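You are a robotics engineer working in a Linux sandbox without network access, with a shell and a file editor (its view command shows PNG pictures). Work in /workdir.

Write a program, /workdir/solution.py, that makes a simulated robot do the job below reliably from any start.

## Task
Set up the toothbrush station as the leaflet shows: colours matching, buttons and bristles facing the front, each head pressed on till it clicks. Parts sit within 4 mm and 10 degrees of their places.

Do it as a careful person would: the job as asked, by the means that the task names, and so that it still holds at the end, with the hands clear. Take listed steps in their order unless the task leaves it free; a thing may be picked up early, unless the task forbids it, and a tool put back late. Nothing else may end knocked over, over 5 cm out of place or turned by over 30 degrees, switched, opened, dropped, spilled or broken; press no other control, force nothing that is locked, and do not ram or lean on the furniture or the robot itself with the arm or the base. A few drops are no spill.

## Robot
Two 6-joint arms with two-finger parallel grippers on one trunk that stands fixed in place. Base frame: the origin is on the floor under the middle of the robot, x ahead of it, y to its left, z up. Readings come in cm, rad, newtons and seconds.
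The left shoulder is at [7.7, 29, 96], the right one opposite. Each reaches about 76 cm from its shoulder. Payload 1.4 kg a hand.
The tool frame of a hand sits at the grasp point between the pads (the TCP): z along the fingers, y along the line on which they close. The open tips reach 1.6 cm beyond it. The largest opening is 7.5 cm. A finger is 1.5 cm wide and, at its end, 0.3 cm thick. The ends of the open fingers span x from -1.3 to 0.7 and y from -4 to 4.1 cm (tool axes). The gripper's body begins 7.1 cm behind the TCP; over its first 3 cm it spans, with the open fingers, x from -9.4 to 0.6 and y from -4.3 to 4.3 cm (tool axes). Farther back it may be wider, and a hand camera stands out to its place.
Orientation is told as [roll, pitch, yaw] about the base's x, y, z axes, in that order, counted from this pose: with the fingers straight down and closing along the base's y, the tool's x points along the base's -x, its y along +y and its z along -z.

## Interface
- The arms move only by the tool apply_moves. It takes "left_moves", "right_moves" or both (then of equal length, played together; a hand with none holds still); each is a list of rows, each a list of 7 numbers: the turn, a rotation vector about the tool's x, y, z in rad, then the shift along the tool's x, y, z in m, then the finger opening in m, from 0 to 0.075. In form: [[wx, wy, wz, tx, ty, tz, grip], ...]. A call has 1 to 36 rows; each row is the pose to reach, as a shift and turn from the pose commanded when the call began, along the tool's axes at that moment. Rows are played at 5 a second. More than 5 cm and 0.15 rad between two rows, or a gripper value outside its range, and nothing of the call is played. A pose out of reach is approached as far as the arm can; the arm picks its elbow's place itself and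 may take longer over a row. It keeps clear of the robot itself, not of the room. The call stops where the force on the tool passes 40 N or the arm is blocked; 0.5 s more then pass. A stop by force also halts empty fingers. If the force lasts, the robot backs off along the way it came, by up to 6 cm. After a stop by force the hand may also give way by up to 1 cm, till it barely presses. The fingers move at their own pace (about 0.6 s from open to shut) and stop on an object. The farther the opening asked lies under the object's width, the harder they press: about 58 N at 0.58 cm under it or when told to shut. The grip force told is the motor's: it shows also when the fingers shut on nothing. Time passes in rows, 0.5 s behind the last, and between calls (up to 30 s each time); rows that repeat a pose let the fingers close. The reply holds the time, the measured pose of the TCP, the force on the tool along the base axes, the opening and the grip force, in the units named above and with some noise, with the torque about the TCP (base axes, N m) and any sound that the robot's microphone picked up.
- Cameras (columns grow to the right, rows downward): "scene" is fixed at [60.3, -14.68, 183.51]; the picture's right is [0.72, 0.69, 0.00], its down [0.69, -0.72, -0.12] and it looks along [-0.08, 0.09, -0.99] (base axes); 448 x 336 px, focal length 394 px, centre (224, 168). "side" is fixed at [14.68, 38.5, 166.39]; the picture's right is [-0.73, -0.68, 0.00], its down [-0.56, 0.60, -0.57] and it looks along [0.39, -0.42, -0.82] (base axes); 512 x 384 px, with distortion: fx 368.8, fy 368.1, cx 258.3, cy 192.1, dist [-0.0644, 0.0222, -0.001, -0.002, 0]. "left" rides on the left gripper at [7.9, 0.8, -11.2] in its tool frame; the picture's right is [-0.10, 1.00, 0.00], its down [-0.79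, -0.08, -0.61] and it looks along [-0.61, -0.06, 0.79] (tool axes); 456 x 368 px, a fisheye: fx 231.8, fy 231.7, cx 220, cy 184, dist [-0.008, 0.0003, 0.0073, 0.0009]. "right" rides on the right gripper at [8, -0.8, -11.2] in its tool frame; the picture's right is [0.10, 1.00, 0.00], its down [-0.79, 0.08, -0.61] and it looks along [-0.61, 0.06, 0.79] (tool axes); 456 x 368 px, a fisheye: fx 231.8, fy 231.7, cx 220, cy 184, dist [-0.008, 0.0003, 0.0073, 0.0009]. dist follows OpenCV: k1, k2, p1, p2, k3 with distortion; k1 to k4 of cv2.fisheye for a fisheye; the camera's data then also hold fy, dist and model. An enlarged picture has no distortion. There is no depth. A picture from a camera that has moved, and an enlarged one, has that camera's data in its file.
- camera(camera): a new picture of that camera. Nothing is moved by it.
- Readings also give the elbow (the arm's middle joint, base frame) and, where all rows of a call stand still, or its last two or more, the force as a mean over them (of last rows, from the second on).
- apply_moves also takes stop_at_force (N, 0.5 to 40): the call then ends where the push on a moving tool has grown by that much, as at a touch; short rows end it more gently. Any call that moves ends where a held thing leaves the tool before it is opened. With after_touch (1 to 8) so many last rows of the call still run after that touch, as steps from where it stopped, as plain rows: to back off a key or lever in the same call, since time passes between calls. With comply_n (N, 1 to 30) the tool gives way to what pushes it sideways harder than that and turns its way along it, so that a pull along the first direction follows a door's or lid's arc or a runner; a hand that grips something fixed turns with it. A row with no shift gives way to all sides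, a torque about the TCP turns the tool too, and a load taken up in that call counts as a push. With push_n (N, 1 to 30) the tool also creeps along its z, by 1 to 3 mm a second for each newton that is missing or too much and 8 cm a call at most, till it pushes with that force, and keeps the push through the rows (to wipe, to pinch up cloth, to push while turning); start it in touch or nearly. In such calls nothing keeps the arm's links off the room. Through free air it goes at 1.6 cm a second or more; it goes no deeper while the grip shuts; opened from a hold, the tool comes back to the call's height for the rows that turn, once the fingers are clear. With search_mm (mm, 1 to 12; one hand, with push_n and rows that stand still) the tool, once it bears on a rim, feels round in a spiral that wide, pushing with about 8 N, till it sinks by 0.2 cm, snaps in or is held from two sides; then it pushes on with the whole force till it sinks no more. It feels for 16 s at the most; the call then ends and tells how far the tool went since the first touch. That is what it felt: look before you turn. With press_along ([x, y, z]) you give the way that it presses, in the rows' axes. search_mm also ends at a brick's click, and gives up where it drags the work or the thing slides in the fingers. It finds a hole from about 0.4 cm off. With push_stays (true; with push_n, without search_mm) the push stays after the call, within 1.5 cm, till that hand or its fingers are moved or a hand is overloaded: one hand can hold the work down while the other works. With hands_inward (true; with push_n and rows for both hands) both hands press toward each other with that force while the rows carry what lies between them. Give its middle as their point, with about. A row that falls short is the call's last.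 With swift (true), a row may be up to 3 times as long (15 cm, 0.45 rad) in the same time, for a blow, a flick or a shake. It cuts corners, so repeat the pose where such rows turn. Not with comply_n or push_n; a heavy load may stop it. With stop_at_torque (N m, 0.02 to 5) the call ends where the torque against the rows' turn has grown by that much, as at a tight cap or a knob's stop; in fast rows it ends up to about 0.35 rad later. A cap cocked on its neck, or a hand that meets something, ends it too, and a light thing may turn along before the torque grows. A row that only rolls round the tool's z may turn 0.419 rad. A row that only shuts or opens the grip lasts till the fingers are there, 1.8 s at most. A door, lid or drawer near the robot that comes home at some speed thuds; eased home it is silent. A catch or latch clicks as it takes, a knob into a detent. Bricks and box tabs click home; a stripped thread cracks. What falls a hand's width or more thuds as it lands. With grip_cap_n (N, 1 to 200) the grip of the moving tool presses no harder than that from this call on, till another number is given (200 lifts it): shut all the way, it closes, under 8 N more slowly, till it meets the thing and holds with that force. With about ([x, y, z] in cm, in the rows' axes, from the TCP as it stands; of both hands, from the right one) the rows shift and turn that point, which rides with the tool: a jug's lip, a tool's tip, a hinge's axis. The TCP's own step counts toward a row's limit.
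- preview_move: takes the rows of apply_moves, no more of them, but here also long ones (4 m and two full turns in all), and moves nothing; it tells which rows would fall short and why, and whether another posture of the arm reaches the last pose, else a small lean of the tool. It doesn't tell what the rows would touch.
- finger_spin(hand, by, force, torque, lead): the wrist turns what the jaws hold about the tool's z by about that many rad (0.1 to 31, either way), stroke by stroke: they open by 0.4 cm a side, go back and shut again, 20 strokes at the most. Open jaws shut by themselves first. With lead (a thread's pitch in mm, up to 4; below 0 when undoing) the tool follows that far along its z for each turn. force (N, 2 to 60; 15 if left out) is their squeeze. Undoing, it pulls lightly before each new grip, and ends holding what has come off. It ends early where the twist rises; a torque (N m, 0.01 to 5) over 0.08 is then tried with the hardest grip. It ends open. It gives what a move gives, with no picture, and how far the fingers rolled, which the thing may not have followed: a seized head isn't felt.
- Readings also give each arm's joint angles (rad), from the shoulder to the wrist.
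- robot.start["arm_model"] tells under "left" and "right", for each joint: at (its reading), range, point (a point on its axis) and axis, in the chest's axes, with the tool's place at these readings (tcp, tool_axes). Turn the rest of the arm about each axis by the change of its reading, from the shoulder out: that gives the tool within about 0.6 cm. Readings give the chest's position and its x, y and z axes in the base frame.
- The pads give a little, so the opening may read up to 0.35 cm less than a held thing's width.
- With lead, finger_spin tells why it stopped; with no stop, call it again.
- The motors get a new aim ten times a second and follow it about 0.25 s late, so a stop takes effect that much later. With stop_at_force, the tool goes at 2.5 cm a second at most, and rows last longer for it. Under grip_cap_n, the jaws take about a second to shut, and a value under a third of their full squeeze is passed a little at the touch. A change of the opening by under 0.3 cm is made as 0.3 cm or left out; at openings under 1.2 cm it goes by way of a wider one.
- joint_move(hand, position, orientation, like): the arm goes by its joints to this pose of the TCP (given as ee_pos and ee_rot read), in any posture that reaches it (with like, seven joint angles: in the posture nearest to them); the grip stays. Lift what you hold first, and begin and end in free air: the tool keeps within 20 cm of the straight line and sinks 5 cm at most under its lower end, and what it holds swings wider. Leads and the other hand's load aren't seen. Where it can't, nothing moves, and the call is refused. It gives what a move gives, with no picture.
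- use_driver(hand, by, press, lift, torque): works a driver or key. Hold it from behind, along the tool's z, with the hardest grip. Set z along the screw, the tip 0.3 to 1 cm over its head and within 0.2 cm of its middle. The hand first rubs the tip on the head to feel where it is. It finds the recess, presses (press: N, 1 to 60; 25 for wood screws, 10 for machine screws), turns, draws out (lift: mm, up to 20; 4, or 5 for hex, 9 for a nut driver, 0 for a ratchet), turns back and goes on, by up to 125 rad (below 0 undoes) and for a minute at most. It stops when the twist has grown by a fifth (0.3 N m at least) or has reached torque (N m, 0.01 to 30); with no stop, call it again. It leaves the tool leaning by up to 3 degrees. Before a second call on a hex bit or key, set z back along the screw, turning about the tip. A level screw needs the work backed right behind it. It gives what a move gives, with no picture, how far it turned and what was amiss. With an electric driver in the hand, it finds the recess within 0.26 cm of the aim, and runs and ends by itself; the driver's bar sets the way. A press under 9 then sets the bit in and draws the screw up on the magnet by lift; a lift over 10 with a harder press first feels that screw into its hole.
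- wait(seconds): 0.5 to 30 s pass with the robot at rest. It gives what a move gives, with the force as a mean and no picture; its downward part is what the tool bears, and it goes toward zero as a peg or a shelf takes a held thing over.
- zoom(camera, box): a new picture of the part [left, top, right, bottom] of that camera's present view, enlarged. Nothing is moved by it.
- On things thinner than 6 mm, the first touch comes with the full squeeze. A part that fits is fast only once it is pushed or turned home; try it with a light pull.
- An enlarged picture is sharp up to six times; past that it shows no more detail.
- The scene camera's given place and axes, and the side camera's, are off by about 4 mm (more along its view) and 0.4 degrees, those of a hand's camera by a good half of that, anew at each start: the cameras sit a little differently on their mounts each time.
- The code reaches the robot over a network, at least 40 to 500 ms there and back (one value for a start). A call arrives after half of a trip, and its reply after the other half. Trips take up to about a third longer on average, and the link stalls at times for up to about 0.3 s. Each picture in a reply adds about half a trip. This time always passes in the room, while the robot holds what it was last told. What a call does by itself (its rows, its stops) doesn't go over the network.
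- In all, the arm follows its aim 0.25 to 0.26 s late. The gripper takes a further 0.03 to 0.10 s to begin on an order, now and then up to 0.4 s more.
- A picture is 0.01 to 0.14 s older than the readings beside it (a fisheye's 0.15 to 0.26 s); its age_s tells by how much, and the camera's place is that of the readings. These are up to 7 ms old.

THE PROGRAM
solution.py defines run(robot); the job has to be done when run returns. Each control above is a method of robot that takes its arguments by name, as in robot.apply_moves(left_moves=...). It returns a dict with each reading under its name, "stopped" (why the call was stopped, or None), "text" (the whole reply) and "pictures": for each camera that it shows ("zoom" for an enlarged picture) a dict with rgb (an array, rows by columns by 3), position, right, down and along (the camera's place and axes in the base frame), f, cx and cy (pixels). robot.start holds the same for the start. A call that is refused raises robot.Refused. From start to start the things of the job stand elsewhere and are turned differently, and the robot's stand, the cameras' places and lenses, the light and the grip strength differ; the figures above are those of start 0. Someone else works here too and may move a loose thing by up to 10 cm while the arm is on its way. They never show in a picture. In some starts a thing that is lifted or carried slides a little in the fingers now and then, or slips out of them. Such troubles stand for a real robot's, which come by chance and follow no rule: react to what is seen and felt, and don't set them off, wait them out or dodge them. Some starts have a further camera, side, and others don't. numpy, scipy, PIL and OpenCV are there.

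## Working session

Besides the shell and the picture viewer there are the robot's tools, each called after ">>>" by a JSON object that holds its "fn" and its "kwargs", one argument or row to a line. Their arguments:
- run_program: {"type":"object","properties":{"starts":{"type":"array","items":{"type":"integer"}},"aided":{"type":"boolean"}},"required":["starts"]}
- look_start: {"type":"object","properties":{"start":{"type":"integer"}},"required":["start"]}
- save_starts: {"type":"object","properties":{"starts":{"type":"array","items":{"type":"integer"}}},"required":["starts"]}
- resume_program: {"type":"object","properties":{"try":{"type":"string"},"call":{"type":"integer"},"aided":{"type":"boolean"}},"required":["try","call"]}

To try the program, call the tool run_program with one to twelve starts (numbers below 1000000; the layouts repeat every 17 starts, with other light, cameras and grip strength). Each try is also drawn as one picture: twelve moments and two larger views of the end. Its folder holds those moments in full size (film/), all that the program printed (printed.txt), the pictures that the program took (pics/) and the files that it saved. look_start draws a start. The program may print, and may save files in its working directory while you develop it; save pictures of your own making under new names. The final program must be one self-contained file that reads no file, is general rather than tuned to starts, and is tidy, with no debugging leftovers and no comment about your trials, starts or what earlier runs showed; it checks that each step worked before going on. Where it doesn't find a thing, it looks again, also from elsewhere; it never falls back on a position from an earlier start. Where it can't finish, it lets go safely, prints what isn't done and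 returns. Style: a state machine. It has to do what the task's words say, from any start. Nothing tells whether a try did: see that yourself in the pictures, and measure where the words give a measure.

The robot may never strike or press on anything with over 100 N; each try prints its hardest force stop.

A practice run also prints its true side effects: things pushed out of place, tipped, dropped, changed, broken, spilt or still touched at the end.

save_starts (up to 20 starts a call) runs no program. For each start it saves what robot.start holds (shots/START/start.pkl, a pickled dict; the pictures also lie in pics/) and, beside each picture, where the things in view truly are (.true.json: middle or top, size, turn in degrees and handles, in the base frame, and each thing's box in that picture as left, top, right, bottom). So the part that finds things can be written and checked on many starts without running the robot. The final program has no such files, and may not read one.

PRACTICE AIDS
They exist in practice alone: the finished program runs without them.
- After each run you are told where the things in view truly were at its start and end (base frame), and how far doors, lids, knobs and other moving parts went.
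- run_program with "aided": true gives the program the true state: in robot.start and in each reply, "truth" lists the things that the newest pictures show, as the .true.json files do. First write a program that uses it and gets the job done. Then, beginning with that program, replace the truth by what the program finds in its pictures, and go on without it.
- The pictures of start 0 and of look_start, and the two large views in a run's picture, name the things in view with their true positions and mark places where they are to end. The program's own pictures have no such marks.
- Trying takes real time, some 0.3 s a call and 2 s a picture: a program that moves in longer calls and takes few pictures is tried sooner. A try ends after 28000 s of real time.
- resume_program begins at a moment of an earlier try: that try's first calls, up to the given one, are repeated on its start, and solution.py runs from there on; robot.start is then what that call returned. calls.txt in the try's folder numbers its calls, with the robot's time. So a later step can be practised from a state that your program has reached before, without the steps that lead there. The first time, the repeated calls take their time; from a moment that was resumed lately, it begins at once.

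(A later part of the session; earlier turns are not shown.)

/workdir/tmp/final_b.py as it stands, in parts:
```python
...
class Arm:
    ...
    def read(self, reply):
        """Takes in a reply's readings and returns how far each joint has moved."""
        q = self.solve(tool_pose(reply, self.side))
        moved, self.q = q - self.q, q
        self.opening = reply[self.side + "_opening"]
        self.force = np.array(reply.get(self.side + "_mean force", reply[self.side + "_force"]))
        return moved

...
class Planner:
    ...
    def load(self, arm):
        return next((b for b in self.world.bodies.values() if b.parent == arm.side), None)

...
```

```bash
cd /workdir && cat src/p5_world.py
```

```text
# --------------------------------------------------------------------- world

SAFE_LEAD = 25
SPINS = [Pose(R=yawed(degrees)) for degrees in range(0, 360, 45)]
SLIDES = (1.5, 3.2)  # how far below its place in the fingers a part is also sought


class Body:
    """A rigid thing, placed relative to a parent: the table, a hand or another thing."""

    def __init__(self, name, kind, shape, colour=None):
        self.name, self.kind, self.shape, self.colour = name, kind, shape, colour
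        self.middle = LENGTH.get(kind, 0) / 2 * EZ
        self.parent, self.local, self.gripped, self.sure = None, Pose(), Pose(), False
        self.marks, self.lead = marks_of(kind, colour), 0.0
        self.solids = [part for part in shape if part.solid]
        self.skin = np.vstack([np.zeros((0, 3))] + [part.skin() for part in self.solids])

    def bounds(self, pose):
        corners = pose.out(np.vstack([part.corners for part in self.solids]))
        return corners.min(0), corners.max(0)

    def flip(self):
        return Pose(2 * self.middle, turn(np.pi * EX))

    def lookalikes(self):
        """Changes of its pose that leave its outline much the same."""
        spins = SPINS if self.kind in FACED else SPINS[:1]
        either_way = self.loose and not self.sure and self.kind in FACED + ("beaker",)
        return spins + [self.flip() @ spin for spin in spins if either_way]

    @property
    def loose(self):
        return self.parent == "table"

    def nudge(self, twist):
        about = Pose(self.middle)
        self.local = (self.local @ about).nudged(twist) @ about.inverse()


def spread(shift, degrees, axes=np.eye(3)):
    """A pose's covariance from its standard deviations along the given axes."""
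    root = lever(np.zeros(3), np.zeros(3), axes) * np.r_[np.ones(3) * shift,
                                                         np.ones(3) * np.radians(degrees)]
    return root @ root.T


class World:
    """One Kalman filter over both arms' errors and the poses of all things."""

    def __init__(self, arms):
        self.arms, self.bodies, self.slots = arms, {}, {}
        self.cov = np.zeros((0, 0))
        self.rng = np.random.default_rng(0)
        for side in arms:
            self.reset(side, np.diag(ARM_SPREAD ** 2))

    def reset(self, name, cov):
        if name not in self.slots:
            self.slots[name] = slice(len(self.cov), len(self.cov) + len(cov))
            self.cov = np.pad(self.cov, (0, len(cov)))
        slot = self.slots[name]
        self.cov[slot] = self.cov[:, slot] = 0
        self.cov[slot, slot] = cov

    def loosen(self, name, cov):
        self.cov[self.slots[name], self.slots[name]] += cov

    def put(self, body, parent, local, cov):
        body.parent, body.local = parent, local
        self.bodies[body.name] = body
        self.reset(body.name, cov)

    def hand_over(self, name, parent):
        """Ties a thing to another parent, where it is and with all that is known about it."""
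        body, point = self.bodies[name], self.middle(name)
        A = lever(point, point, self.pose(parent).R).T @ (self.rates(name, point) - self.rates(parent, point))
        body.parent, body.local = parent, self.pose(parent).inverse() @ self.pose(name)
        slot, shared = self.slots[name], A @ self.cov
        self.cov[slot], self.cov[:, slot] = shared, shared.T
        self.cov[slot, slot] = shared @ A.T

    def forget(self, name):
        for child in [body for body in self.bodies.values() if body.parent == name]:
            self.forget(child.name)
        self.bodies.pop(name, None)

    def arm_moved(self, arm, moved):
        keep = np.ones(len(ARM_SPREAD))
        keep[PLAY] = np.exp(-np.maximum(abs(moved) - 0.001, 0) / 0.004)
        keep[REST] = np.exp(-(norm(moved) / 1.0) ** 1.5)
        slot = self.slots[arm.side]
        arm.errors *= keep
        self.cov[slot] *= keep[:, None]
        self.cov[:, slot] *= keep
        self.cov[slot, slot] += np.diag((1 - keep ** 2) * ARM_SPREAD ** 2)

    def pose(self, name):
        if name is None:
            return Pose()
        if name in self.arms:
            return self.arms[name].hand()
        return self.pose(self.bodies[name].parent) @ self.bodies[name].local

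    def middle(self, name):
        return self.pose(name).out(self.bodies[name].middle)

    def eye(self, arm):
        return arm.hand() @ arm.eye_in_hand()

    def carried(self, name):
        return name in self.arms or (name is not None and self.carried(self.bodies[name].parent))

    def parts(self):
        return [body for body in self.bodies.values() if body.kind in LENGTH]

    def rates(self, name, point):
        """How a thing's twist about a point changes with the state."""
        if name in self.arms:
            found = np.zeros((6, len(self.cov)))
            found[:, self.slots[name]] = lever(self.pose(name).p, point) @ self.arms[name].hand_rates()
            return found
        if name is None:
            return np.zeros((6, len(self.cov)))
        parent = self.bodies[name].parent
        found = self.rates(parent, point)
        found[:, self.slots[name]] += lever(self.middle(name), point, self.pose(parent).R)
        return found

    def seen_rates(self, name, arm):
        """How a thing's twist about its middle, as a hand's camera sees it, changes with the state."""
        point = self.middle(name)
        found = self.rates(name, point) - self.rates(arm.side, point)
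        found[:, self.slots[arm.side]][:, MOUNT] -= lever(self.eye(arm).p, point, arm.hand().R)
        return found

    def doubt(self, name, other, point):
        """The largest standard deviation (cm) of a point of one thing relative to another."""
        A = (self.rates(name, point) - self.rates(other, point))[:3]
        return float(np.sqrt(np.linalg.eigvalsh(A @ self.cov @ A.T)[-1]))

    def turn_doubt(self, name):
        """The standard deviations (degrees) of a thing's turn about its own axes."""
        A = self.pose(name).R.T @ self.rates(name, self.middle(name))[3:]
        return np.degrees(np.sqrt(np.diag(A @ self.cov @ A.T)))

    def apply(self, step):
        for side, arm in self.arms.items():
            arm.errors += step[self.slots[side]]
        for name, body in self.bodies.items():
            body.nudge(step[self.slots[name]])

    def update(self, model, information, pull, floor=0.0):
        """An iterated Kalman step. model() gives the offset from the measurement and its rates;
        the measurement's cost is offset.information.offset / 2 - pull.offset."""
        total = np.zeros(len(self.cov))
        for _ in range(4):
            offset, A = model()
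            PA = self.cov @ A.T
            blend = np.linalg.inv(np.eye(len(A)) + information @ (A @ PA + floor))
            step = PA @ blend @ (pull - information @ (offset - A @ total)) - total
            self.apply(step)
            total += step
            if abs(A @ step).max() < 0.02:
                break
        self.cov -= PA @ blend @ information @ PA.T
        self.cov = (self.cov + self.cov.T) / 2

    def visible_edges(self, picture, body, pose):
        """The edges of a thing at this pose that nothing known hides, and how many it has in all."""
        eye = picture.eye.p
        own_eye = pose.into(eye)
        step = np.clip(6 * norm(own_eye - body.middle) / picture.f, 0.12, 1.0)
        parts = []
        for part in body.shape:
            edges = part.edges(own_eye, step)
            for other in body.shape if part.solid else ():
                if other.solid and len(edges):
                    edges = edges[~other.hides(edges.place, own_eye, -0.04)]
            parts.append(edges)
        edges = Edges.join(parts).placed(pose)
        whole = len(edges)
        edges = edges[picture.shows(edges.place)]
        arms = [] if body.kind == "fingers" else None
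        return edges[~self.hidden(edges.place, eye, [body.name], arms)], whole

    def marking(self, picture, body, pose):
        """How many more of a thing's marks look right than wrong with the thing at this pose."""
        eye, marks = picture.eye.p, body.marks
        weight = dot(marks.outward, unit(pose.into(eye) - marks.place))
        marks, weight = marks[weight > 0.3], weight[weight > 0.3]
        if not len(marks):
            return 0.0
        points = pose.out(marks.place)
        weight *= picture.shows(points) & ~self.hidden(points, eye, [body.name])
        for part in body.solids:
            weight *= ~part.hides(marks.place, pose.into(eye), -0.04)
        pixels = picture.project(points)[:, None]
        return sum((2 * picture.sample(picture.match(look), pixels)[:, 0] - 1) @ (weight * (marks.colour == look))
                   for look in set(marks.colour))

    def hidden(self, points, eye, but, arms=None):
        """Which points lie behind an arm or a known thing, as the eye sees them."""
        hidden = np.zeros(len(points), bool)
        if not len(points):
            return hidden
        for arm in self.arms.values() if arms is None else arms:
            hidden |= arm.hides(points, eye)
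        way = unit(points - eye)
        for other in self.bodies.values():
            if other.name not in but:
                pose = self.pose(other.name)
                for part in other.solids:
                    if norm(square_to(pose.out(part.centre) - eye, way)).min() < part.size + 0.1:
                        hidden |= part.hides(pose.into(points), pose.into(eye), 0.1)
        return hidden

    def search(self, picture, edges, middle, prior):
        """The twist, within the prior, that best lays the edges over their colours."""
        edges = edges[self.rng.permutation(len(edges))[:120]]
        at, normal, _ = picture.across(edges)
        J = np.stack([(picture.project(edges.place + 1e-3 * (e[:3] + cross(e[3:], edges.place - middle)))
                       - at) / 1e-3 for e in np.eye(6)], 2)
        root = np.linalg.cholesky(prior + 1e-12 * np.eye(6))
        J = np.float32(J @ root)
        mean, shape = np.zeros(6), 1.3 * np.eye(6)
        radius = norm(at - at.mean(0)).mean()
        for _ in range(7):
            scatter = np.sqrt(((np.einsum("nd,ndk->nk", normal, J) @ shape) ** 2).sum(1).mean())
            if scatter < 1.2:
                break
            blur = np.clip(0.25 * scatter, 1.0, max(0.2 * radius, 2.0))
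            tried = mean + self.rng.normal(size=(900, 6)) @ shape.T
            where = at + (np.float32(tried) @ J.reshape(-1, 6).T).reshape(len(tried), -1, 2)
            score = 0.5 * ramp(picture.edge_distance(where, normal), 2 * blur + 0.5, 0).sum(1)
            score -= 0.002 * len(edges) * (tried ** 2).sum(1)
            for colour in set(edges.colour) - {"any"}:
                image, k = cv2.GaussianBlur(picture.match(colour), (0, 0), blur), edges.colour == colour
                gap = (blur + 1) * normal[k]
                score += (picture.sample(image, where[:, k] - gap)
                          - picture.sample(image, where[:, k] + gap)).sum(1)
            best = tried[np.argsort(-score)[:30]]
            mean = best[:10].mean(0)
            shape = np.linalg.cholesky(1.4 * np.cov(best.T) + 1e-6 * np.eye(6))
        return root @ mean

    def match(self, picture, body, pose, prior):
        """Fits a thing's edges to a picture, beginning at a pose with a prior covariance."""
        about = Pose(body.middle)
        first = now = pose @ about
        edges, whole = self.visible_edges(picture, body, pose)
        if len(edges) < 12:
            return Match()
        variances, axes = np.linalg.eigh(prior[3:, 3:])
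        shrink = np.eye(6)
        shrink[3:, 3:] = axes * np.minimum(1, 0.4 / np.sqrt(variances)) @ axes.T
        prior = shrink @ prior @ shrink.T
        now = now.nudged(self.search(picture, edges, now.p, prior))
        stiffness = np.zeros((7, 7))
        stiffness[:6, :6], stiffness[6, 6] = np.linalg.inv(prior + 1e-12 * np.eye(6)), 1 / 0.3 ** 2
        for reach in (6, 4, 3, 2):
            edges, whole = self.visible_edges(picture, body, now @ about.inverse())
            if len(edges) < 12:
                return Match()
            offset, sharp, fits, blended, rate = picture.find_edges(edges, reach)
            J = np.c_[rate, cross(edges.place - now.p, rate), np.ones(len(rate))]
            noise = np.hypot(0.5, 0.02 * norm(rate))
            drift, x = np.r_[first.to(now), 0], np.zeros(7)
            for gate in (3 * reach, 1.5 * reach, reach, 0.7 * reach):
                miss = offset - J @ x
                weight = np.maximum(1 - (miss / (gate * np.maximum(noise, 1))) ** 2, 0) ** 2
                weight *= sharp * (0.2 + 0.8 * fits)
                JW = J.T * weight / noise ** 2 * min(1, 60 / len(edges))
                x = np.linalg.solve(JW @ J + stiffness, JW @ offset - stiffness @ drift)
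            now = now.nudged(x[:6])
        information, pull = JW @ J, JW @ (offset - J[:, :6] @ x[:6])
        grow = information[:6, 6] / (information[6, 6] + stiffness[6, 6])
        good = (sharp * fits > 0.3) & (abs(offset - J @ x) < 2 * noise)
        drift = first.to(now)
        return Match(now, information[:6, :6] - np.outer(grow, information[6, :6]), pull[:6] - grow * pull[6],
                     edges, good, blended, whole, np.sqrt(drift @ stiffness[:6, :6] @ drift),
                     self.marking(picture, body, now @ about.inverse()))

    def floor(self, arm, name):
        """The covariance that is left when a thing has been seen well."""
        kind, way = self.bodies[name].kind, self.middle(name) - self.eye(arm).p
        floor = spread(0.008 + 0.0003 * norm(way), 0.3 if kind in LENGTH else 0.06)
        floor[:3, :3] += (0.008 if kind == "ring" else 0.002) ** 2 * np.outer(way, way)
        return floor + spread(0, [0, 0, 7 * (kind == "head" and self.carried(name))], self.pose(name).R)

    def measure(self, picture, arm, name, jump=None):
        """Refines a known thing from a picture; the match tells whether it was there. If it fits
        badly, it is also sought as far off as jump, a covariance in its parent's axes, allows."""
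        body, pose, picture.eye = self.bodies[name], self.pose(name), self.eye(arm)
        A = self.seen_rates(name, arm)
        prior = A @ self.cov @ A.T + self.floor(arm, name)
        found, vague = self.match(picture, body, pose, prior), self.vague(body)
        if jump is None and vague and body.kind in LENGTH:
            return found
        if jump is not None and (found.quality < 0.85 or vague):
            axes = lever(pose.p, pose.p, self.pose(body.parent).R)
            changes, matches = self.rivals(picture, body, found, prior + axes @ jump @ axes.T, vague)
            best = self.choose(body, matches, vague)
            if best:
                only_spun = body.sure and found.quality >= 0.85 and norm(
                    found.middle.p - matches[best].middle.p) < 0.3
                found, body.local = matches[best], body.local @ changes[best]
                self.loosen(name, spread(0.03, [0.3, 0.3, 12], body.local.R) if only_spun else jump)
        if found.ok:
            self.absorb(picture, arm, name, found)
        if found.ok and body.kind == "head" and self.carried(name):
            body.local = body.local @ Pose(R=yawed(self.bristles_turn(picture, name)))
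        return found

    def rivals(self, picture, body, found, prior, vague):
        """The match found and others, each with the change of the thing's pose that it began from: sought
        farther off, slid in the fingers, and, where the best of these lies, facing other ways."""
        pose = self.pose(body.name)
        changes = [Pose(), Pose()] + (body.lookalikes() if vague else [Pose()])
        if body.parent in self.arms:
            changes += [body.local.inverse() @ body.gripped.spun_like(body.local.R)]
            changes += [Pose(-slid * pose.R[2]) for slid in SLIDES if slid < body.middle[2]]
        matches = [found] + [self.match(picture, body, pose @ change, prior) for change in changes[1:]]
        change, best = max(zip(changes, matches), key=lambda pair: (pair[1].quality > 0.5, pair[1].merit))
        if best.quality > 0.5 and body.kind in FACED and (vague or body.kind == "head" or best.marking < 0):
            for spin in SPINS[1:]:
                spun = best.middle @ Pose(-body.middle) @ spin
                changes.append(change @ spin)
                matches.append(self.match(picture, body, spun, spread(0.05, [1, 1, 15], spun.R)))
        return changes, matches

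    def bristles_turn(self, picture, name):
        """By how many degrees a held head has spun, if by more than the picture leaves in doubt. Between
        the fingers its outline tells this badly, but the blue middle of its bristles shows."""
        spins = np.arange(-60, 61, 3)
        brushes = self.pose(name) @ Pose(R=yawed(spins)) @ BRUSH
        rgb = cv2.GaussianBlur(picture.rgb, (0, 0), 1.5)
        blue = (rgb[..., 2] - rgb[..., 0]) / (rgb.sum(2) + 0.06)
        circle = round_about(1, 0.3)[0]
        score = sum(weight * picture.sample(blue, picture.project(brushes.out(radius * circle + EZ))).mean(1)
                    for radius, weight in ((0.15, 0.5), (0.3, 0.5), (0.55, -0.7)))
        score[dot(brushes.axis, unit(picture.eye.p - brushes.p)) < 0.2] = 0
        spin, doubt = spins[score.argmax()], np.interp(score.max(), (0.03, 0.11), (19, 10), left=np.inf)
        return spin if abs(spin) > doubt else 0

    def vague(self, body):
        """Whether a thing's place or the way that it faces is still in doubt."""
        if not body.sure or (body.kind in FACED and self.turn_doubt(body.name)[2] > 15):
            body.lead = 0.0
        return not body.sure or (body.kind in FACED and body.lead < SAFE_LEAD)

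    def choose(self, body, matches, vague):
        """The index of the match to go by: the first, unless another is better by a margin. The
        lead that a facing has over its rivals adds up from picture to picture."""
        def alike(a, b):
            return norm(turn_of(a.R.T @ b.R)) < 0.7
        pose, held = self.pose(body.name), body.parent in self.arms
        margin = 1 if vague else 4 + 0.25 * matches[0].count + 10 * (held and matches[0].ok)
        least = 24 if held and body.kind != "ring" else 0
        scores = {k: match.merit + body.lead * alike(match.middle, pose) for k, match in enumerate(matches)
                  if match.ok and (k == 0 or match.fitted >= least)}
        best = max(scores, key=lambda k: scores[k] - margin * (k > 0), default=0)
        if best not in scores or (best and matches[best].merit < matches[0].merit + margin):
            return 0
        if vague:
            body.lead = scores[best] - max([score for k, score in scores.items()
                                            if not alike(matches[k].middle, matches[best].middle)], default=0)
        return best

    def absorb(self, picture, arm, name, found):
        seen, about = picture.eye.inverse() @ found.middle, Pose(self.bodies[name].middle)

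        def model():
            return (self.eye(arm) @ seen).to(self.pose(name) @ about), self.seen_rates(name, arm)
        self.update(model, found.information, found.pull, self.floor(arm, name))
        picture.eye = self.eye(arm)


class Match:
    """How a thing's edges fitted a picture. Edges that blend with their background are excused."""

    def __init__(self, middle=None, information=None, pull=None, edges=(), good=(), blended=(),
                 whole=1, surprise=0.0, marking=0.0):
        self.middle, self.information, self.pull, self.marking = middle, information, pull, marking
        self.fitted = fitted = int(np.sum(good))
        self.count = int(np.sum(np.logical_or(good, np.logical_not(blended))))
        self.quality, self.merit = fitted / max(self.count, 1), 2 * fitted - self.count + 2 * marking
        self.ok = fitted >= 12 and self.quality >= 0.58 and surprise < 7
        self.clear = self.ok and fitted >= max(24, 0.55 * len(edges)) and self.quality >= 0.68
        self.absent = self.count >= max(25, 0.3 * whole) and self.quality < 0.35
```

```bash
cd /workdir && cat src/p3_picture.py
```

```text
# ------------------------------------------------------------------ pictures

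# hue (degrees), its leeway, and the saturation from which the colour counts at all and fully
HUES = {"teal": (177, 18, 0.17, 0.34), "pink": (343, 16, 0.14, 0.27), "yellow": (47, 10, 0.26, 0.42),
        "purple": (272, 20, 0.20, 0.35), "blue": (208, 13, 0.14, 0.25),
        "tuft": (205, 20, 0.12, 0.30), "wood": (33, 8, 0.18, 0.32)}


def white_balance(rgb):
    """The gains that turn the brightest pale parts of a picture grey."""
    pixels = cv2.blur(np.float32(rgb), (5, 5)).reshape(-1, 3)
    pixels = pixels[(pixels.min(1) > 0.7 * pixels.max(1)) & (pixels.max(1) < 250)]
    if len(pixels) < 500:
        return np.ones(3)
    white = pixels[np.argsort(-pixels.min(1))[:max(len(pixels) // 25, 200)]].mean(0)
    return white.mean() / white


def camera_pose(data):
    axes = np.array([data["right"], data["down"], data["along"]]).T
    return Pose(data["position"], Rotation.from_matrix(axes).as_matrix())


class View:
    """The geometry of an undistorted picture."""

    def __init__(self, f, centre, size, eye):
        self.f, self.centre, self.size, self.eye = f, centre, size, eye

    def project(self, points):
        at = self.eye.into(points)
        return self.f * at[..., :2] / np.maximum(at[..., 2:], 0.5) + self.centre

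    def quick_pixels(self, points):
        """As project, for a large float32 array of rows by columns by 3."""
        at = cv2.transform(points, np.c_[self.eye.R.T, -self.eye.p @ self.eye.R])
        return at[..., :2] * (np.float32(self.f) / np.maximum(at[..., 2:], np.float32(0.5))) + np.float32(self.centre)

    def rays(self, pixels):
        flat = (np.asarray(pixels, float) - self.centre) / self.f
        return unit(np.concatenate([flat, np.ones_like(flat[..., :1])], -1) @ self.eye.R.T)

    def on_level(self, pixels, z):
        way = self.rays(pixels)
        return self.eye.p + way * (z - self.eye.p[2]) / np.minimum(way[..., 2:], -1e-3)

    def shows(self, points, border=4):
        at = self.project(points)
        return ((at > border) & (at < self.size - 1 - border)).all(-1) & (
            self.eye.into(points)[..., 2] > 1)

    @staticmethod
    def sample(image, pixels):
        at = np.float32(pixels)
        return cv2.remap(image, at[..., 0], at[..., 1], cv2.INTER_LINEAR,
                         borderMode=cv2.BORDER_REPLICATE)

    def across(self, edges):
        """For each edge point: its pixel, the unit step outward across the edge in the picture,
        and how many pixels it moves that way for a cm along each axis."""
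        at = self.project(edges.place)
        along = unit(self.project(edges.place + 0.01 * edges.tangent) - at)
        normal = np.c_[-along[:, 1], along[:, 0]]
        rate = np.stack([((self.project(edges.place + 0.01 * e) - at) * normal).sum(1) / 0.01
                         for e in np.eye(3)], 1)
        side = np.where((rate * edges.outward).sum(1) < 0, -1, 1)[:, None]
        return at, normal * side, rate * side


class Picture(View):
    """An undistorted picture, with a map of how well each pixel matches each colour."""

    def __init__(self, data, gains=1.0):
        super().__init__(data["f"], np.array([data["cx"], data["cy"]]) - 0.5,
                         np.array(data["rgb"].shape[1::-1]), camera_pose(data))
        self.rgb = cv2.GaussianBlur(np.float32(data["rgb"] / 255 * gains), (0, 0), 0.7)
        self.light = cv2.GaussianBlur(np.float32(data["rgb"] / 255 * gains) ** 2.2, (0, 0), 0.7)
        self.hue, self.saturation, self.value = cv2.split(cv2.cvtColor(self.rgb, cv2.COLOR_RGB2HSV))
        self.maps = {}
        self.grain = np.median(norm(self.rgb[::4, 1:] - self.rgb[::4, :-1]))

    def edge_distances(self):
        """For each of eight directions: how far each pixel is from an edge that faces that way."""
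        smooth = cv2.GaussianBlur(self.rgb, (0, 0), 1.0)
        slopes = np.stack([cv2.Sobel(smooth, cv2.CV_32F, k, 1 - k) for k in (1, 0)], -1)
        dx, dy = np.take_along_axis(slopes, dot(slopes, slopes).argmax(2)[..., None, None], 2)[:, :, 0].T
        least = 1000 * max(0.025, 6 * self.grain)
        edges = cv2.Canny(np.int16(1000 * dx.T), np.int16(1000 * dy.T), least, 1.6 * least, L2gradient=True)
        facing = np.degrees(2 * np.arctan2(dy.T, dx.T))
        return np.stack([cv2.distanceTransform(np.uint8((edges == 0) | (abs(wrapped(facing - 45 * k)) > 42)),
                                               cv2.DIST_L2, 3) for k in range(8)])

    def edge_distance(self, pixels, normals):
        facing = np.round(heading(normals) / 22.5).astype(int) % 8
        x, y = np.moveaxis(np.int32(np.clip(pixels + 0.5, 0, self.size - 1)), -1, 0)
        return self.edge_distances[facing, y, x]

    def match(self, colour):
        if colour not in self.maps:
            if colour in HUES:
                hue, leeway, low, high = HUES[colour]
                found = (ramp(abs(wrapped(self.hue - hue)), 1.6 * leeway, leeway)
                         * ramp(self.saturation, low, high) * ramp(self.value, 0.05, 0.12))
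                if colour in ("yellow", "wood"):
                    yellowish = ramp(self.hue + 22 * self.saturation, 47, 52)
                    found *= yellowish if colour == "yellow" else 1 - yellowish
            elif colour == "board":
                found = 1 - self.match("wood")
            elif colour == "dark":
                found = ramp(-np.log10(self.value + 0.01), 0.1, 1.1)
            elif colour == "white":
                found = ramp(self.saturation, 0.3, 0.18) * ramp(self.value, 0.2, 1.0) * 1.6
            elif colour == "pale":
                found = 0.8 * ramp(self.saturation * ramp(self.value, 0.1, 0.25), 0.36, 0.18)
            elif colour == "rough":
                shade = np.log(self.rgb.mean(2) + 0.05)
                ripple = cv2.GaussianBlur(abs(shade - cv2.GaussianBlur(shade, (0, 0), 1.5)), (0, 0), 2.0)
                found = ramp(cv2.morphologyEx(ripple, cv2.MORPH_OPEN, np.ones((9, 9))), 0.018, 0.04)
            elif colour == "smooth":
                found = 1 - self.match("rough")
            elif colour == "cream":
                warmth = (self.rgb[..., 0] - self.rgb[..., 1]) / (self.value + 0.02)
                found = ramp(self.saturation, 0.26, 0.16) * ramp(warmth, -0.05, -0.02) * ramp(self.value, 0.15, 0.25)
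            else:
                found = np.ones_like(self.value)
            self.maps[colour] = np.float32(found)
        return self.maps[colour]

    def find_edges(self, edges, reach):
        """For each edge point: how far outward (px) the edge truly lies, how sharp it is and how
        well its colours fit (both 0 to 1), whether it is too dark or too like its
        background to show, and its rate."""
        at, normal, rate = self.across(edges)
        steps = np.arange(-reach - 5, reach + 3.01, 0.5)
        line = at[:, None] + steps[:, None] * normal[:, None]
        aside = normal[:, None, ::-1] * (1, -1)
        light = sum(self.sample(self.light, line[:, 4:] + k * aside) for k in (-1.2, 0, 1.2)) / 3
        rgb = light ** (1 / 2.2)
        match = np.zeros(line.shape[:2])
        for colour in set(edges.colour):
            match[edges.colour == colour] = self.sample(self.match(colour), line[edges.colour == colour])
        contrast = norm(rgb[:, 7:-5] - rgb[:, 5:-7])
        inside, outside = np.maximum(match[:, 6:-10], 0.7 * match[:, :-16]), match[:, 14:-2]
        glossy = edges.colour == "blue"
        if glossy.any():
            deep = self.sample(self.match("blue"), (at - along(0.9 * norm(rate), normal))[glossy, None])
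            inside[glossy] = np.maximum(inside[glossy], 0.7 * deep)
        fits = ramp(inside - outside, 0, 0.4)
        plain = np.isin(edges.colour, ("pale", "any"))
        fits[plain] = np.maximum(fits[plain], 0.6 * ramp(inside[plain], 0, 0.2))
        steps = steps[10:-6]
        peak = np.zeros(contrast.shape, bool)
        peak[:, 1:-1] = (contrast[:, 1:-1] >= contrast[:, :-2]) & (contrast[:, 1:-1] > contrast[:, 2:])
        score = np.sqrt(contrast) * (0.15 + fits) * peak * (1 - 0.4 * (steps / reach) ** 2)
        i, j = np.arange(len(at)), np.clip(score.argmax(1), 1, len(steps) - 2)
        near = light[i[:, None], j[:, None] + np.arange(2, 11)]
        share = (near * (rgb[i, j + 9] - rgb[i, j + 3])[:, None]).sum(2)
        slope = np.maximum(np.diff(share, axis=1), 1e-9) ** 2
        offset = steps[j] + slope @ np.arange(-1.75, 1.8, 0.5) / slope.sum(1)
        sharp = ramp(contrast[i, j] / max(self.grain, 0.003), 1.5, 4.5) * peak[i, j]
        blended = (match[:, np.abs(np.arange(match.shape[1]) - 2 * reach - 10) <= 5].min(1) > 0.6) & ~plain
        blended |= rgb.max((1, 2)) < 0.17
        return offset, sharp, ramp(fits[i, j], 0.05, 0.35), blended, rate


class Photo(View):
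    """What the album keeps of a picture: the posture it was taken in, the pixels that nothing
    covered, and where it shows the colours of the table and the parts."""

    def __init__(self, picture, arm, uncovered):
        super().__init__(picture.f, picture.centre, picture.size, picture.eye)
        self.arm, self.q, self.uncovered = arm, arm.q, np.float16(uncovered)
        self.maps = {colour: np.uint8(255 * picture.match(colour))
                     for colour in COLOURS + ("cream", "purple", "blue", "wood")}
```

```bash
cd /workdir && cat xdrop.py; cat pl1.py | head -40; cat mkres.py; python3 - <<'EOF'
import glob,re
for d in sorted(glob.glob('runs/0[23]*_start*')):
    try: L=open(d+'/log.txt').read().split('\n')
    except: continue
    if int(d[5:8])<26: continue
    i=0
    for i,l in enumerate(L):
        if l.startswith('!!!!') and ('left the tool' in l or 'slipped' in l):
            # which job
            prev=[m for m in L[:i] if m.startswith('== ')][-1].split()
            n=0;pos=None;name=None
            for m in L[i:]:
                if m.startswith('== SEARCH'): n+=1; name=m.split()[3]
                if m.startswith('== FETCH') or m.startswith('== FINISH'): break
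                if name and m.startswith('    '+name+' True'): pos=m
            if name and name.startswith('head'):
                st=[m for m in L if m.startswith('    station')][0]
                print(d[5:],name,n,pos and pos.split('True')[1][:50],st[12:36])
EOF
```

```text
MOST_SETBACKS=16
DROP={'rng':None,'n':0,'state':''}
_send2=Rig.send
def _s2(self,arm,rows,**how):
    load=self.planner.load(arm)
    if DROP['rng'] is None: DROP['rng']=np.random.default_rng(int(1000*abs(self.robot.start['left_ee_pos'][0])+100*abs(self.robot.start['right_ee_pos'][1])))
    rng=DROP['rng']; far=norm(rows.p[-1])>9
    if load and DROP['state'] in('carry','stage','fetch') and len(rows.p)>=6 and not how and DROP['n']<7 and rng.random()<(0.4 if far else 0.05):
        DROP['n']+=1; k=int(rng.integers(2,len(rows.p)-2)); R=Pose.join([rows[:k+2]]+[rows[k+1]]*2)[:36]
        g=np.where(np.arange(len(R.p))<k,0,min(WIDTH[load.kind]+1.5,7.5))
        reply=self.robot.apply_moves(**{arm.side+'_moves':np.c_[turn_of(R.R),R.p/100,g/100].round(6).tolist()}); self.note(reply)
        if reply['stopped']: arm.anchor()
        else: arm.told=arm.solve(arm.chain(arm.told)[0]@R[-1])
        say('   INJECTED',short(load.name),'at',self.world.middle(load.name),self.world.pose(load.name).axis); self.steady=False
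        try: _send2(self,arm,Pose(np.zeros((3,3))))
        except Setback: pass
        raise Setback('injected: the held thing left the tool')
    return _send2(self,arm,rows,**how)
Rig.send=_s2
def _wrap2(name):
    f=getattr(Task,name)
    def g(self): DROP['state']=name; return f(self)
    setattr(Task,name,g)
for _st in State:
    if _st is not State.END: _wrap2(_st.name.lower())
from seq import *
def state(run,n):
    T,arm,p=task_of(run,n); W=T.world; T.planner.widen(W.pose('station').out([(0,-50,0),(0,50,0)]))
    T.steps=leaflet_steps(W.bodies['station'].colour); T.jobs=sum(T.steps,[])
    for j in T.jobs:
        if j.name in W.bodies: j.part=W.bodies[j.name]
    x,y=np.meshgrid(np.arange(-14.5,15,1.5),np.arange(-49,51,1.5)); on=(abs(x)<10)&(abs(y)<39)
    T.spots=np.dstack([x,y,np.where(on,0,-1.2)]).reshape(-1,3)
    return T
if __name__=='__main__':
    n=max(int(x) for x in re.findall(r'^v(\d+)',open('runs/022_start2/log.txt').read().split('== PLAN #476')[0],re.M))
    T=state('22:2',n); W=T.world; P=T.planner
    j=T.steps[2][0]; arm,g,st=P.transfer(j.part,T.goal(j),j.turn_cost,T.free_spots(),j.clear+HOVER)
    other=P.other(arm); other.q=P.parking(other)
    q=arm.joints_for(W.pose(j.name)@g@Pose(-BACK_OFF*EZ)); print(arm.side,arm.q,q,P.room(arm,np.array([arm.q,q]),3.6,passing=True),P.room(arm,np.array([arm.q,q]),3.6))
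    h,J=arm.frames(q[None]); L,r=arm.link_balls(J); print(L[0,6:10],ROBOT_BODY[1].distance(L[0])-r)
    print(P.route(arm,q,3.6))
    th,tr=other.balls(); b=arm.gripper_balls(3.6); c=np.vstack([L[0],h.out(b[:,:3])[0]]); print((norm(c[:,None]-th)-np.r_[r,b[:,3]][:,None]-tr).min(), other.hand().p)
# mkres.py run pic lostname : writes xres.py, which resumes with the world of a dev snapshot
import sys,pickle,base64,zlib,glob
a=sys.argv[1].split(':'); d=glob.glob('runs/%03d_start%s'%(int(a[0]),a[1]))[0]
snap=pickle.load(open(d+'/s%03d.pkl'%int(sys.argv[2]),'rb'))[3]
open('xres.py','w').write('''MOST_SETBACKS=14
import base64,zlib
SNAP=pickle.loads(zlib.decompress(base64.b64decode(%r)))
_run3=run
def run(robot):
    start=dict(robot.start); robot.wait(seconds=1); pics={}
    for h in('left','right'):
        r=robot.camera(camera=h); pics[h]=r['pictures'][h]
    start.update(robot.wait(seconds=0.5)); start['pictures']=pics; robot.start=start
    _run3(robot)
def _survey(self):
    W=self.world; c=SNAP['cov'].astype(float); W.cov=(c+c.T)/2; W.slots=SNAP['slots']; W.bodies={}
    for h,(q,e,o) in SNAP['arms'].items(): self.arms[h].errors=e; W.arm_moved(self.arms[h],self.arms[h].q-q)
    self.steps=leaflet_steps([b[2] for b in SNAP['bodies'] if b[0]=='station'][0]); self.jobs=sum(self.steps,[]); parts={j.name:j.part for j in self.jobs}
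    S=dict(station=station_shape,board=lambda c:board_shape(),table=lambda c:[],leaflet=lambda c:leaflet_shape())
    for name,kind,colour,parent,p,R,sure in SNAP['bodies']:
        b=parts.get(name) or Body(name,kind,S[kind](colour),colour); b.parent,b.local,b.sure,b.lead=parent,Pose(p,R),sure,30; W.bodies[name]=b
    for j in self.jobs:
        if j.name==%r: self.lose(j)
    self.planner.widen(W.pose('station').out([(0,s*(BOARD_HALF[1]+4),0) for s in(-1,1)]))
    self.go_round(ROUND); self.map_table(); self.album=[]; say('sides',self.planner.sides)
    return State.CHOOSE
Task.survey=_survey
'''%(base64.b64encode(zlib.compress(pickle.dumps(snap))).decode(),sys.argv[3]))
026_start1 head-t 11  [49.44  5.51 81.98] [0.07 0.04 1.  ] [ 0.38 -0.93 [46.17  9.32 77.99] 0.62
026_start1 head-t 2  [54.62 13.6  76.25] [0.75 0.66 0.02] [-0.6   0.68 [46.17  9.32 77.99] 0.62
026_start1 head-t 2  [48.73 32.86 76.05] [ 0.89 -0.45 -0.05] [-0.03  0 [46.17  9.32 77.99] 0.62
026_start1 head-p 3  [55.44 -0.88 76.04] [ 1.    0.   -0.07] [-0.07  0 [46.17  9.32 77.99] 0.62
026_start1 head-p 2  [45.79 -6.98 76.14] [ 0.99  0.16 -0.01] [ 0.16 -0 [46.17  9.32 77.99] 0.62
026_start7 head-p 2  [ 50.13 -23.33  78.8 ] [0.01 0.   1.  ] [ 0.94 -0 [46.88 -0.52 77.94] 0.80
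026_start8 head-p 11  [62.92  5.7  75.92] [ 0.24  0.97 -0.05] [-0.97  0 [56.6  -1.54 78.03] 0.00
026_start8 head-y 2  [ 63.36 -21.82  79.2 ] [0.01 0.01 1.  ] [ 0.98  0 [56.6  -1.54 78.03] 0.00
027_start55 head-t 11 None [52.04 -0.77 77.81] 0.10
029_start68 head-t 2  [ 49.46 -22.94  76.11] [ 0.93  0.38 -0.01] [ 0.38 [51.31 -0.73 77.95] 0.20
030_start79 head-y 3  [64.02  3.64 75.53] [ 0.96  0.16 -0.22] [ 0.09 -0 [51.09 14.02 77.81] -0.0
030_start80 head-p 3  [53.46 -5.77 79.31] [ 0. -0.  1.] [ 0.48 -0.88 -0 [46.34  4.08 78.01] 0.22
031_start99 head-y 2  [ 48.26 -13.66  76.42] [-0.85  0.53  0.05] [0.31  [46.59  3.74 77.94] -0.1
038_start142 head-y 3  [48.87 -6.32 78.9 ] [0.01 0.   1.  ] [ 0.96  0.27 [42.79  9.05 77.72] 0.21
```

```bash
cd /workdir && python3 - <<'EOF'
import pickle,glob
f=sorted(glob.glob('runs/038_start142/s*.pkl'))
for g in f[130:175]:
    T=pickle.load(open(g,'rb'))[4]
    T=T['things'] if isinstance(T,dict) else T
    h=[t for t in T if t['name']=='brush head' and 20<t['tilt']]
    if h: print(g,h[0]); break
else:
    print([t for t in T if t['name']=='brush head'][:1])
f=sorted(glob.glob('runs/031_start99/s*.pkl'))
for g in f[100:]:
    T=pickle.load(open(g,'rb'))[4]
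    T=T['things'] if isinstance(T,dict) else T
    h=[t for t in T if t['name']=='brush head' and 60<t['tilt']]
    if h: print(g,h[0]); break
EOF
for r in 026_start1 026_start8 027_start55; do ls runs/$r/s*.pkl | wc -l; done; df -h /workdir | tail -1; sed -n 1,400p src/p2_shapes.py | grep -n "def \|^class " | head -60
```

```text
[{'name': 'brush head', 'centre': [42.4, 14.3, 94.2], 'size': [1.4, 1.8, 7.3], 'yaw': -88.0, 'tilt': 0, 'foot_top_z': [90.5, 97.8]}]
runs/031_start99/s124.pkl {'name': 'brush head', 'centre': [48.9, -13.6, 76.0], 'size': [1.4, 1.8, 7.3], 'yaw': -117.0, 'tilt': 85, 'foot_top_z': [74.6, 77.5]}
333
406
214
/dev/vda        252G   19G   63G  24% /
4:class Edges:
7:    def __init__(self, place, tangent, outward, colour):
13:    def __getitem__(self, keep):
16:    def __len__(self):
19:    def placed(self, pose):
24:    def join(parts):
30:def spaced(length, step, least=1):
35:def straight_edge(a, b, outward, colour, step):
40:def round_about(radius, step):
45:def from_above(points, eye):
49:class Lathe:
53:    def __init__(self, rows, pose=None, solid=True, plain=None):
63:    def radius_at(self, z):
66:    def edges(self, eye, step):
71:    def flanks(self, eye, step):
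85:    def rims(self, eye, step):
100:    def hides(self, points, eye, margin):
116:    def skin(self):
121:    def probes(self, colour):
132:    def distance(self, points):
142:class Block:
145:    def __init__(self, low, high, colour=None, outline=False):
151:    def edges(self, eye, step):
164:    def skin(self):
167:    def hides(self, points, eye, margin):
175:    def distance(self, points):
180:class Print:
185:    def __init__(self, make, facing):
188:    def edges(self, eye, step):
193:def disc_edge(pose, radius, colour, step, inward=False):
215:def handle_shape(c):
216:    def panel(eye, step):
225:    def off_panel(points, _):
234:def ring_shape(c):
238:def head_shape(c):
239:    def tuft(_, step):
248:def marks_of(kind, colour):
264:def timer_shape(c):
269:def beaker_shape(c):
270:    def mouth(_, step):
276:def station_shape(colours):
282:def board_shape():
290:def leaflet_shape():
295:def fingers_shape(opening):
300:    def outline(_, step):
```

```bash
cd /workdir && sed -n '/^class Lathe/,/^class Block/p' src/p2_shapes.py | head -120; sed -n '/^def station_shape/,$p' src/p2_shapes.py | head -110; grep -n "^[A-Z_, ]* = " src/p2_shapes.py
```

```text
class Lathe:
    """A body of revolution about its z axis. Rows are (z, radius, colour up to the next row).
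    plain(points, eye) tells where its outline can be relied on."""

    def __init__(self, rows, pose=None, solid=True, plain=None):
        self.z, self.r = np.array([row[:2] for row in rows], float).T
        self.colours = [row[2] for row in rows[:-1]]
        self.pose, self.solid, self.plain = pose or Pose(), solid, plain
        self.normals = unit(np.c_[np.diff(self.z), -np.diff(self.r)])
        self.centre = self.pose.out((self.z[0] + self.z[-1]) / 2 * EZ)
        self.size = np.hypot(np.ptp(self.z) / 2, self.r.max())
        self.corners = self.pose.out(np.transpose(combinations(
            *[(-self.r.max(), self.r.max())] * 2, self.z[[0, -1]])))

    def radius_at(self, z):
        return np.interp(z, self.z + 1e-6 * np.arange(len(self.z)), self.r, left=0, right=0)

    def edges(self, eye, step):
        eye = self.pose.into(eye)
        found = Edges.join(self.flanks(eye, step) + self.rims(eye, step))
        return (found[self.plain(found.place, eye)] if self.plain else found).placed(self.pose)

    def flanks(self, eye, step):
        found = []
        for i, colour in enumerate(self.colours):
            across, up = self.normals[i]
            if colour is None or self.z[i + 1] - self.z[i] < 0.25:
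                continue
            cos = (self.r[i] - up / across * (eye[2] - self.z[i])) / max(norm(eye[:2]), 1e-6)
            for side in (-1, 1) if abs(cos) < 0.98 else ():
                a = np.arctan2(eye[1], eye[0]) + side * np.arccos(cos)
                e = np.array([np.cos(a), np.sin(a), 0])
                ends = [self.r[k] * e + self.z[k] * EZ for k in (i, i + 1)]
                found.append(straight_edge(*ends, across * e + up * EZ, colour, step))
        return found

    def rims(self, eye, step):
        found = []
        for i in range(1, len(self.z) - 1):
            e, tangent = round_about(self.r[i], step)
            place = self.r[i] * e + self.z[i] * EZ
            (a0, u0), (a1, u1) = self.normals[i - 1], self.normals[i]
            below, above = a0 * e + u0 * EZ, a1 * e + u1 * EZ
            sees = [((eye - place) * n).sum(1) > 0 for n in (below, above)]
            if a0 * u1 - u0 * a1 > 0:
                for k, colour in enumerate(self.colours[i - 1:i + 1]):
                    if colour:
                        found.append(Edges(place, tangent, below + above, colour)
                                     [sees[k] & ~sees[1 - k]])
        return found

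    def hides(self, points, eye, margin):
        """Which points have this body between them and the eye."""
        start = self.pose.into(points)
        way = unit(self.pose.into(eye) - start)
        flat = np.maximum((way[:, :2] ** 2).sum(1), 1e-9)
        nearest = -(start[:, :2] * way[:, :2]).sum(1) / flat
        miss = norm(start[:, :2] + nearest[:, None] * way[:, :2])
        half = np.sqrt(np.maximum((self.r.max() + margin) ** 2 - miss ** 2, 0) / flat)
        rise = np.where(abs(way[:, 2]) < 1e-6, 1e-6, way[:, 2])
        ends = np.sort((self.z[[0, -1]] - start[:, 2:]) / rise[:, None], axis=1)
        first = np.maximum(np.maximum(nearest - half, ends[:, 0]), 0.05)
        last = np.minimum(np.minimum(nearest + half, ends[:, 1]), norm(eye - points))
        t = first[:, None] + (last - first)[:, None] * np.linspace(0.02, 0.98, 9)
        at = start[:, None] + t[..., None] * way[:, None]
        return (last > first) & (norm(at[..., :2]) < self.radius_at(at[..., 2]) + margin).any(1)

    def skin(self):
        z = np.linspace(self.z[0] + 0.01, self.z[-1] - 0.01, int(np.ptp(self.z) / 1.5) + 2)
        around = round_about(0, 1)[0]
        return self.pose.out(along(self.radius_at(z)[:, None], around) + along(z[:, None], EZ)).reshape(-1, 3)

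    def probes(self, colour):
        """Points within its stretches of this colour, and points just outside it."""
        around = round_about(0, 1)[0][::2]
        inner, outer = [], [(self.z[0] - 0.7) * EZ, (self.z[-1] + 0.7) * EZ] * 2
        for low, high, own in zip(self.z, self.z[1:], self.colours):
            for z in low + spaced(high - low, 1.2) * (high - low) if own == colour and high - low > 0.4 else ():
                around = around @ yawed(36)
                inner += list(0.7 * self.radius_at(z) * around + z * EZ)
                outer += list((self.radius_at(z) + 0.8) * around + z * EZ)
        return self.pose.out(inner), self.pose.out(outer)

    def distance(self, points):
        at = self.pose.into(points)
        z = np.clip(at[..., 2], self.z[0], self.z[-1])
        inner = np.clip(z, self.z[0] + 0.15, self.z[-1] - 0.15)
        radial = norm(at[..., :2]) - self.radius_at(inner)
        beyond = np.maximum(self.z[0] - at[..., 2], at[..., 2] - self.z[-1])
        return (np.hypot(np.maximum(radial, 0), np.maximum(beyond, 0))
                + np.minimum(np.maximum(radial, beyond), 0))


class Block:
def station_shape(colours):
    liners = [Lathe([(0, 0, c), (0, 1.8, c), (0.1, 1.8, c), (0.1, 0, None)], Pose(at), False, from_above)
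              for at, c in zip(SOCKETS, colours)]
    return [Block([-4.4, -14, -STATION_HEIGHT], [4.4, 14, 0], "white")] + liners


def board_shape():
    cradles = [Block([x - 0.42, y - 1.72, 0], [x + 0.42, y + 1.72, 1.6])
               for x in (-6.2, 0.25) for y in (21.2, 27.4, 33.6)]
    pegs = [Lathe([(0, 0, None), (0, r, None), (height, r, None), (height, 0, None)], Pose([x, y, 0]))
            for x in (-6, 0, 6) for y, r, height in ((-18.5, 0.8, 0.9), (-25, 0.22, 1.8))]
    return [Block([-10, -39, -BOARD_HEIGHT], [10, 39, 0], "board", outline=True)] + cradles + pegs


def leaflet_shape():
    """The leaflet leans back. Its origin is the middle of its lower edge, and it faces its z."""
    return [Block([0, -21.5, -8], [29.7, 21.5, 0.3])]


def fingers_shape(opening):
    """The outline of the fingers' ends as the hand's own camera sees them, in the tool's axes."""
    corners = np.array([(0.6, 0.68, -1), (0.52, 0.28, 1.6), (0.52, 0, 1.6), (-0.65, 0, 1.6), (-2.67, 0, -1)])
    corners, outward = corners + opening / 2 * EY, (EY, EZ, -EY, -EY)

    def outline(_, step):
        return Edges.join(straight_edge(a * mirror, b * mirror, out * mirror, "dark", step)
                          for a, b, out in zip(corners, corners[1:], outward) for mirror in ((1, 1, 1), (1, -1, 1)))
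    return [Print(outline, -EZ)]


PART_SHAPES = {"handle": handle_shape, "ring": ring_shape, "head": head_shape,
               "timer": timer_shape, "beaker": beaker_shape}
LEAFLET_LEAN = turn(np.radians(-63) * EY)
201:COLOURS = ("teal", "pink", "yellow")
202:SOCKETS = [np.array([0.6, y, 0.0]) for y in (10.4, 5.2, 0.0)]
203:WELLS = {"timer": np.array([0.6, -4.6, 0.0]), "beaker": np.array([0.6, -10.05, 0.0])}
204:WELL_DEPTH = 2.0
205:STATION_HEIGHT, BOARD_HEIGHT, BOARD_HALF = 3.0, 1.2, (10, 39)
206:SHOULDER, COLLAR_TOP, SHAFT_TIP = 13.5, 14.3, 16.3
207:SEAT_HEIGHT = {"ring": SHOULDER, "head": COLLAR_TOP}
208:LENGTH = {"handle": SHAFT_TIP, "ring": 0.8, "head": 7.34, "timer": 8.6, "beaker": 8.8}
209:WIDTH = {"handle": 2.6, "ring": 2.09, "head": 1.44, "timer": 2.2, "beaker": 5.6}
210:FACED = ("handle", "head")
211:FRONT = swing(EZ, -EX)
212:BRUSH = Pose([0, 0, 6.68], FRONT)
306:PART_SHAPES = {"handle": handle_shape, "ring": ring_shape, "head": head_shape,
308:LEAFLET_LEAN = turn(np.radians(-63) * EY)
```

```bash
cd /workdir && cat runs/041_start161/pics/576_zoom.json; echo; cat runs/041_start161/pics/000_left.json | cut -c1-600; echo; ls shots | head -30; cat lib.py seq.py | head -40; sed -n '/^class Arm/,/def read/p' src/p4_arm.py | head -70
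```

```text
{"position": [39.3, -15.0, 100.83], "right": [-0.4667, 0.8843, 0.011], "down": [0.4395, 0.221, 0.8706], "along": [0.7675, 0.4112, -0.4919], "f": 417.6, "cx": 272.9, "cy": 446.2, "age_s": 0.189}
{"position": [23.48, 12.41, 109.06], "right": [0.1093, 0.994, -0.0082], "down": [0.7845, -0.0812, 0.6147], "along": [0.6104, -0.0736, -0.7886], "f": 231.8, "cx": 220.0, "cy": 184.0, "fy": 231.7, "dist": [-0.008, 0.0003, 0.0073, 0.0009], "model": "fisheye", "age_s": 0.245}

0
1
10
11
12
13
14
15
16
2
3
4
5
6
7
8
9
import glob,pickle
for f in sorted(glob.glob('/workdir/src/p*.py')): exec(compile(open(f).read(),f,'exec'),globals())
np.set_printoptions(precision=2,suppress=True,linewidth=200)
from mont import mont
_mi=Match.__init__
def _m_init(s,middle=None,information=None,pull=None,edges=(),good=(),blended=(),whole=1,surprise=0.0,marking=0.0):
    _mi(s,middle,information,pull,edges,good,blended,whole,surprise,marking); s.marking=marking; k=np.logical_or(good,np.logical_not(blended))
    s.edges,s.good,s.surprise=(edges[k],good[k],surprise) if len(edges) else ((),(),0)
Match.__init__=_m_init
def overlay(pic,matches,k=1.5):
    im=cv2.resize(np.uint8(np.clip(pic.rgb[:,:,::-1]*255,0,255)),None,fx=k,fy=k,interpolation=cv2.INTER_CUBIC)
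    for m in matches:
        if len(m.edges)==0: continue
        for u,g in zip(m.px if hasattr(m,'px') else pic.project(m.edges.place),m.good):
            cv2.circle(im,tuple(np.round(((u+.5)*k-.5)*16).astype(int)),14,((0,255,0) if m.ok else (255,255,0)) if g else (0,0,255),-1,cv2.LINE_AA,4)
    return im
from replay import *
import sys,re
def short(n):
    w=n.split(); return w[0]+'-'+w[3][0] if len(w)>3 else w[0][0]+'H' if len(w)==2 else n
def seq(run,first_part,last,verbose=False):
    d=glob.glob('/workdir/runs/%03d_*'%run)[0]; load(run,1); T=Task(Fake(STARTS[d])); W=T.world
    stars={int(l[1:4]):re.findall(r'\*([\w-]+):',l) for l in open(d+'/log.txt') if re.match(r'v\d\d\d',l)}
    for n in range(1,last+1):
        V,a,data,_=load(run,n); arm=T.arms[a.side]
        for h,x in V.arms.items():
            W.arm_moved(T.arms[h],x.q-T.arms[h].q); T.arms[h].q,T.arms[h].opening=x.q,x.opening
        p=Picture(data,arm.gains); p.eye=W.eye(arm)
        if n<first_part: T.sight_station(arm,p); continue
        if n==first_part:
            for b in V.parts():
                W.put(b,'table',W.pose('table').inverse()@W.pose('station')@V.pose('station').inverse()@V.pose(b.name),V.cov[V.slots[b.name],V.slots[b.name]])
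        names=[b.name for b in W.parts() if short(b.name) in stars[n]]
        M=T.measure(arm,p,names)
        for k,m in zip(names,M):
            W.bodies[k].sure|=m.clear
            if verbose: print(n,short(k),'%.2f %.1f'%(m.quality,m.surprise),W.pose('station').into(W.middle(k)),'%.2f'%W.doubt(k,'station',W.middle(k)))
    return T
TRUE={'tH':(1,27.4,-1.2),'pH':(1,21.2,-1.2),'yH':(1,33.6,-1.2),'ring-t':(-5,-18.5,-1.7),'ring-y':(1,-18.5,-1.7),'ring-p':(7,-18.5,-1.7)}
def report(T):
class Arm:
    """One arm: its kinematics as read, their estimated errors, and its latest readings."""

    def __init__(self, start, side):
        model, chest = start["arm_model"][side], np.array(start["chest position"])
        self.side, self.sign = side, 1 if side == "left" else -1
        self.q0 = np.array(model["at"])[JOINTS]
        self.limits = np.array(model["range"])[JOINTS]
        self.points = np.array(model["point"])[JOINTS] + chest
        self.axes = unit(np.array(model["axis"])[JOINTS])
        self.tool0 = Pose(model["tcp"] + chest,
                          Rotation.from_matrix(np.array(model["tool_axes"]).T).as_matrix())
        self.square_up()
        self.lens = start["pictures"][side]
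        self.gains = white_balance(self.lens["rgb"])
        self.mount = tool_pose(start, side).inverse() @ camera_pose(self.lens)
        self.errors = np.zeros(len(ARM_SPREAD))
        self.errors[SAG] = np.radians([0, 0.04, 0.05, 0.3, 0.9, 0.3])
        self.q, self.grip = self.q0, OPEN
        self.venture = 0.0  # how far it may go to the side beyond what is known to be free
        self.read(start)
        self.anchor()

    def anchor(self):
        """Notes that the command lies where the arm is, as at the start and after a stop."""
        self.told = self.q
        self.trend, self.bias, self.strain = np.zeros((3, 6))

    def lead(self):
        """How far (cm) the command lies beyond where the tool has got to."""
        return norm(self.chain(self.told)[0].p - self.chain(self.q)[0].p)

    def square_up(self):
        """Restates the model with the wrist straight and its axes exactly square to each other."""
        straight = np.r_[self.q0[:4], np.pi / 2, self.q0[5]]
        (self.tool0, points, axes), self.q0 = self.chain(straight), straight
        axes[1:4] = unit(square_to(axes[1], axes[0]))
        axes[4] = unit(square_to(axes[4], axes[1]))
        axes[5] = unit(square_to(square_to(axes[5], axes[1]), axes[4]))
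        points[4:] = points[4] + dot(points[5] - points[4], axes[4]) * axes[4]
        self.points, self.axes = points[0] + square_to(points - points[0], axes[1]), axes

    def read(self, reply):
```

>>> {"fn": "save_starts", "kwargs": {
  "starts": [161]
}}

```text
shots/161: start.pkl, pics/000_scene.true.json, pics/000_right.true.json, pics/000_left.true.json, pics/000_side.true.json
```

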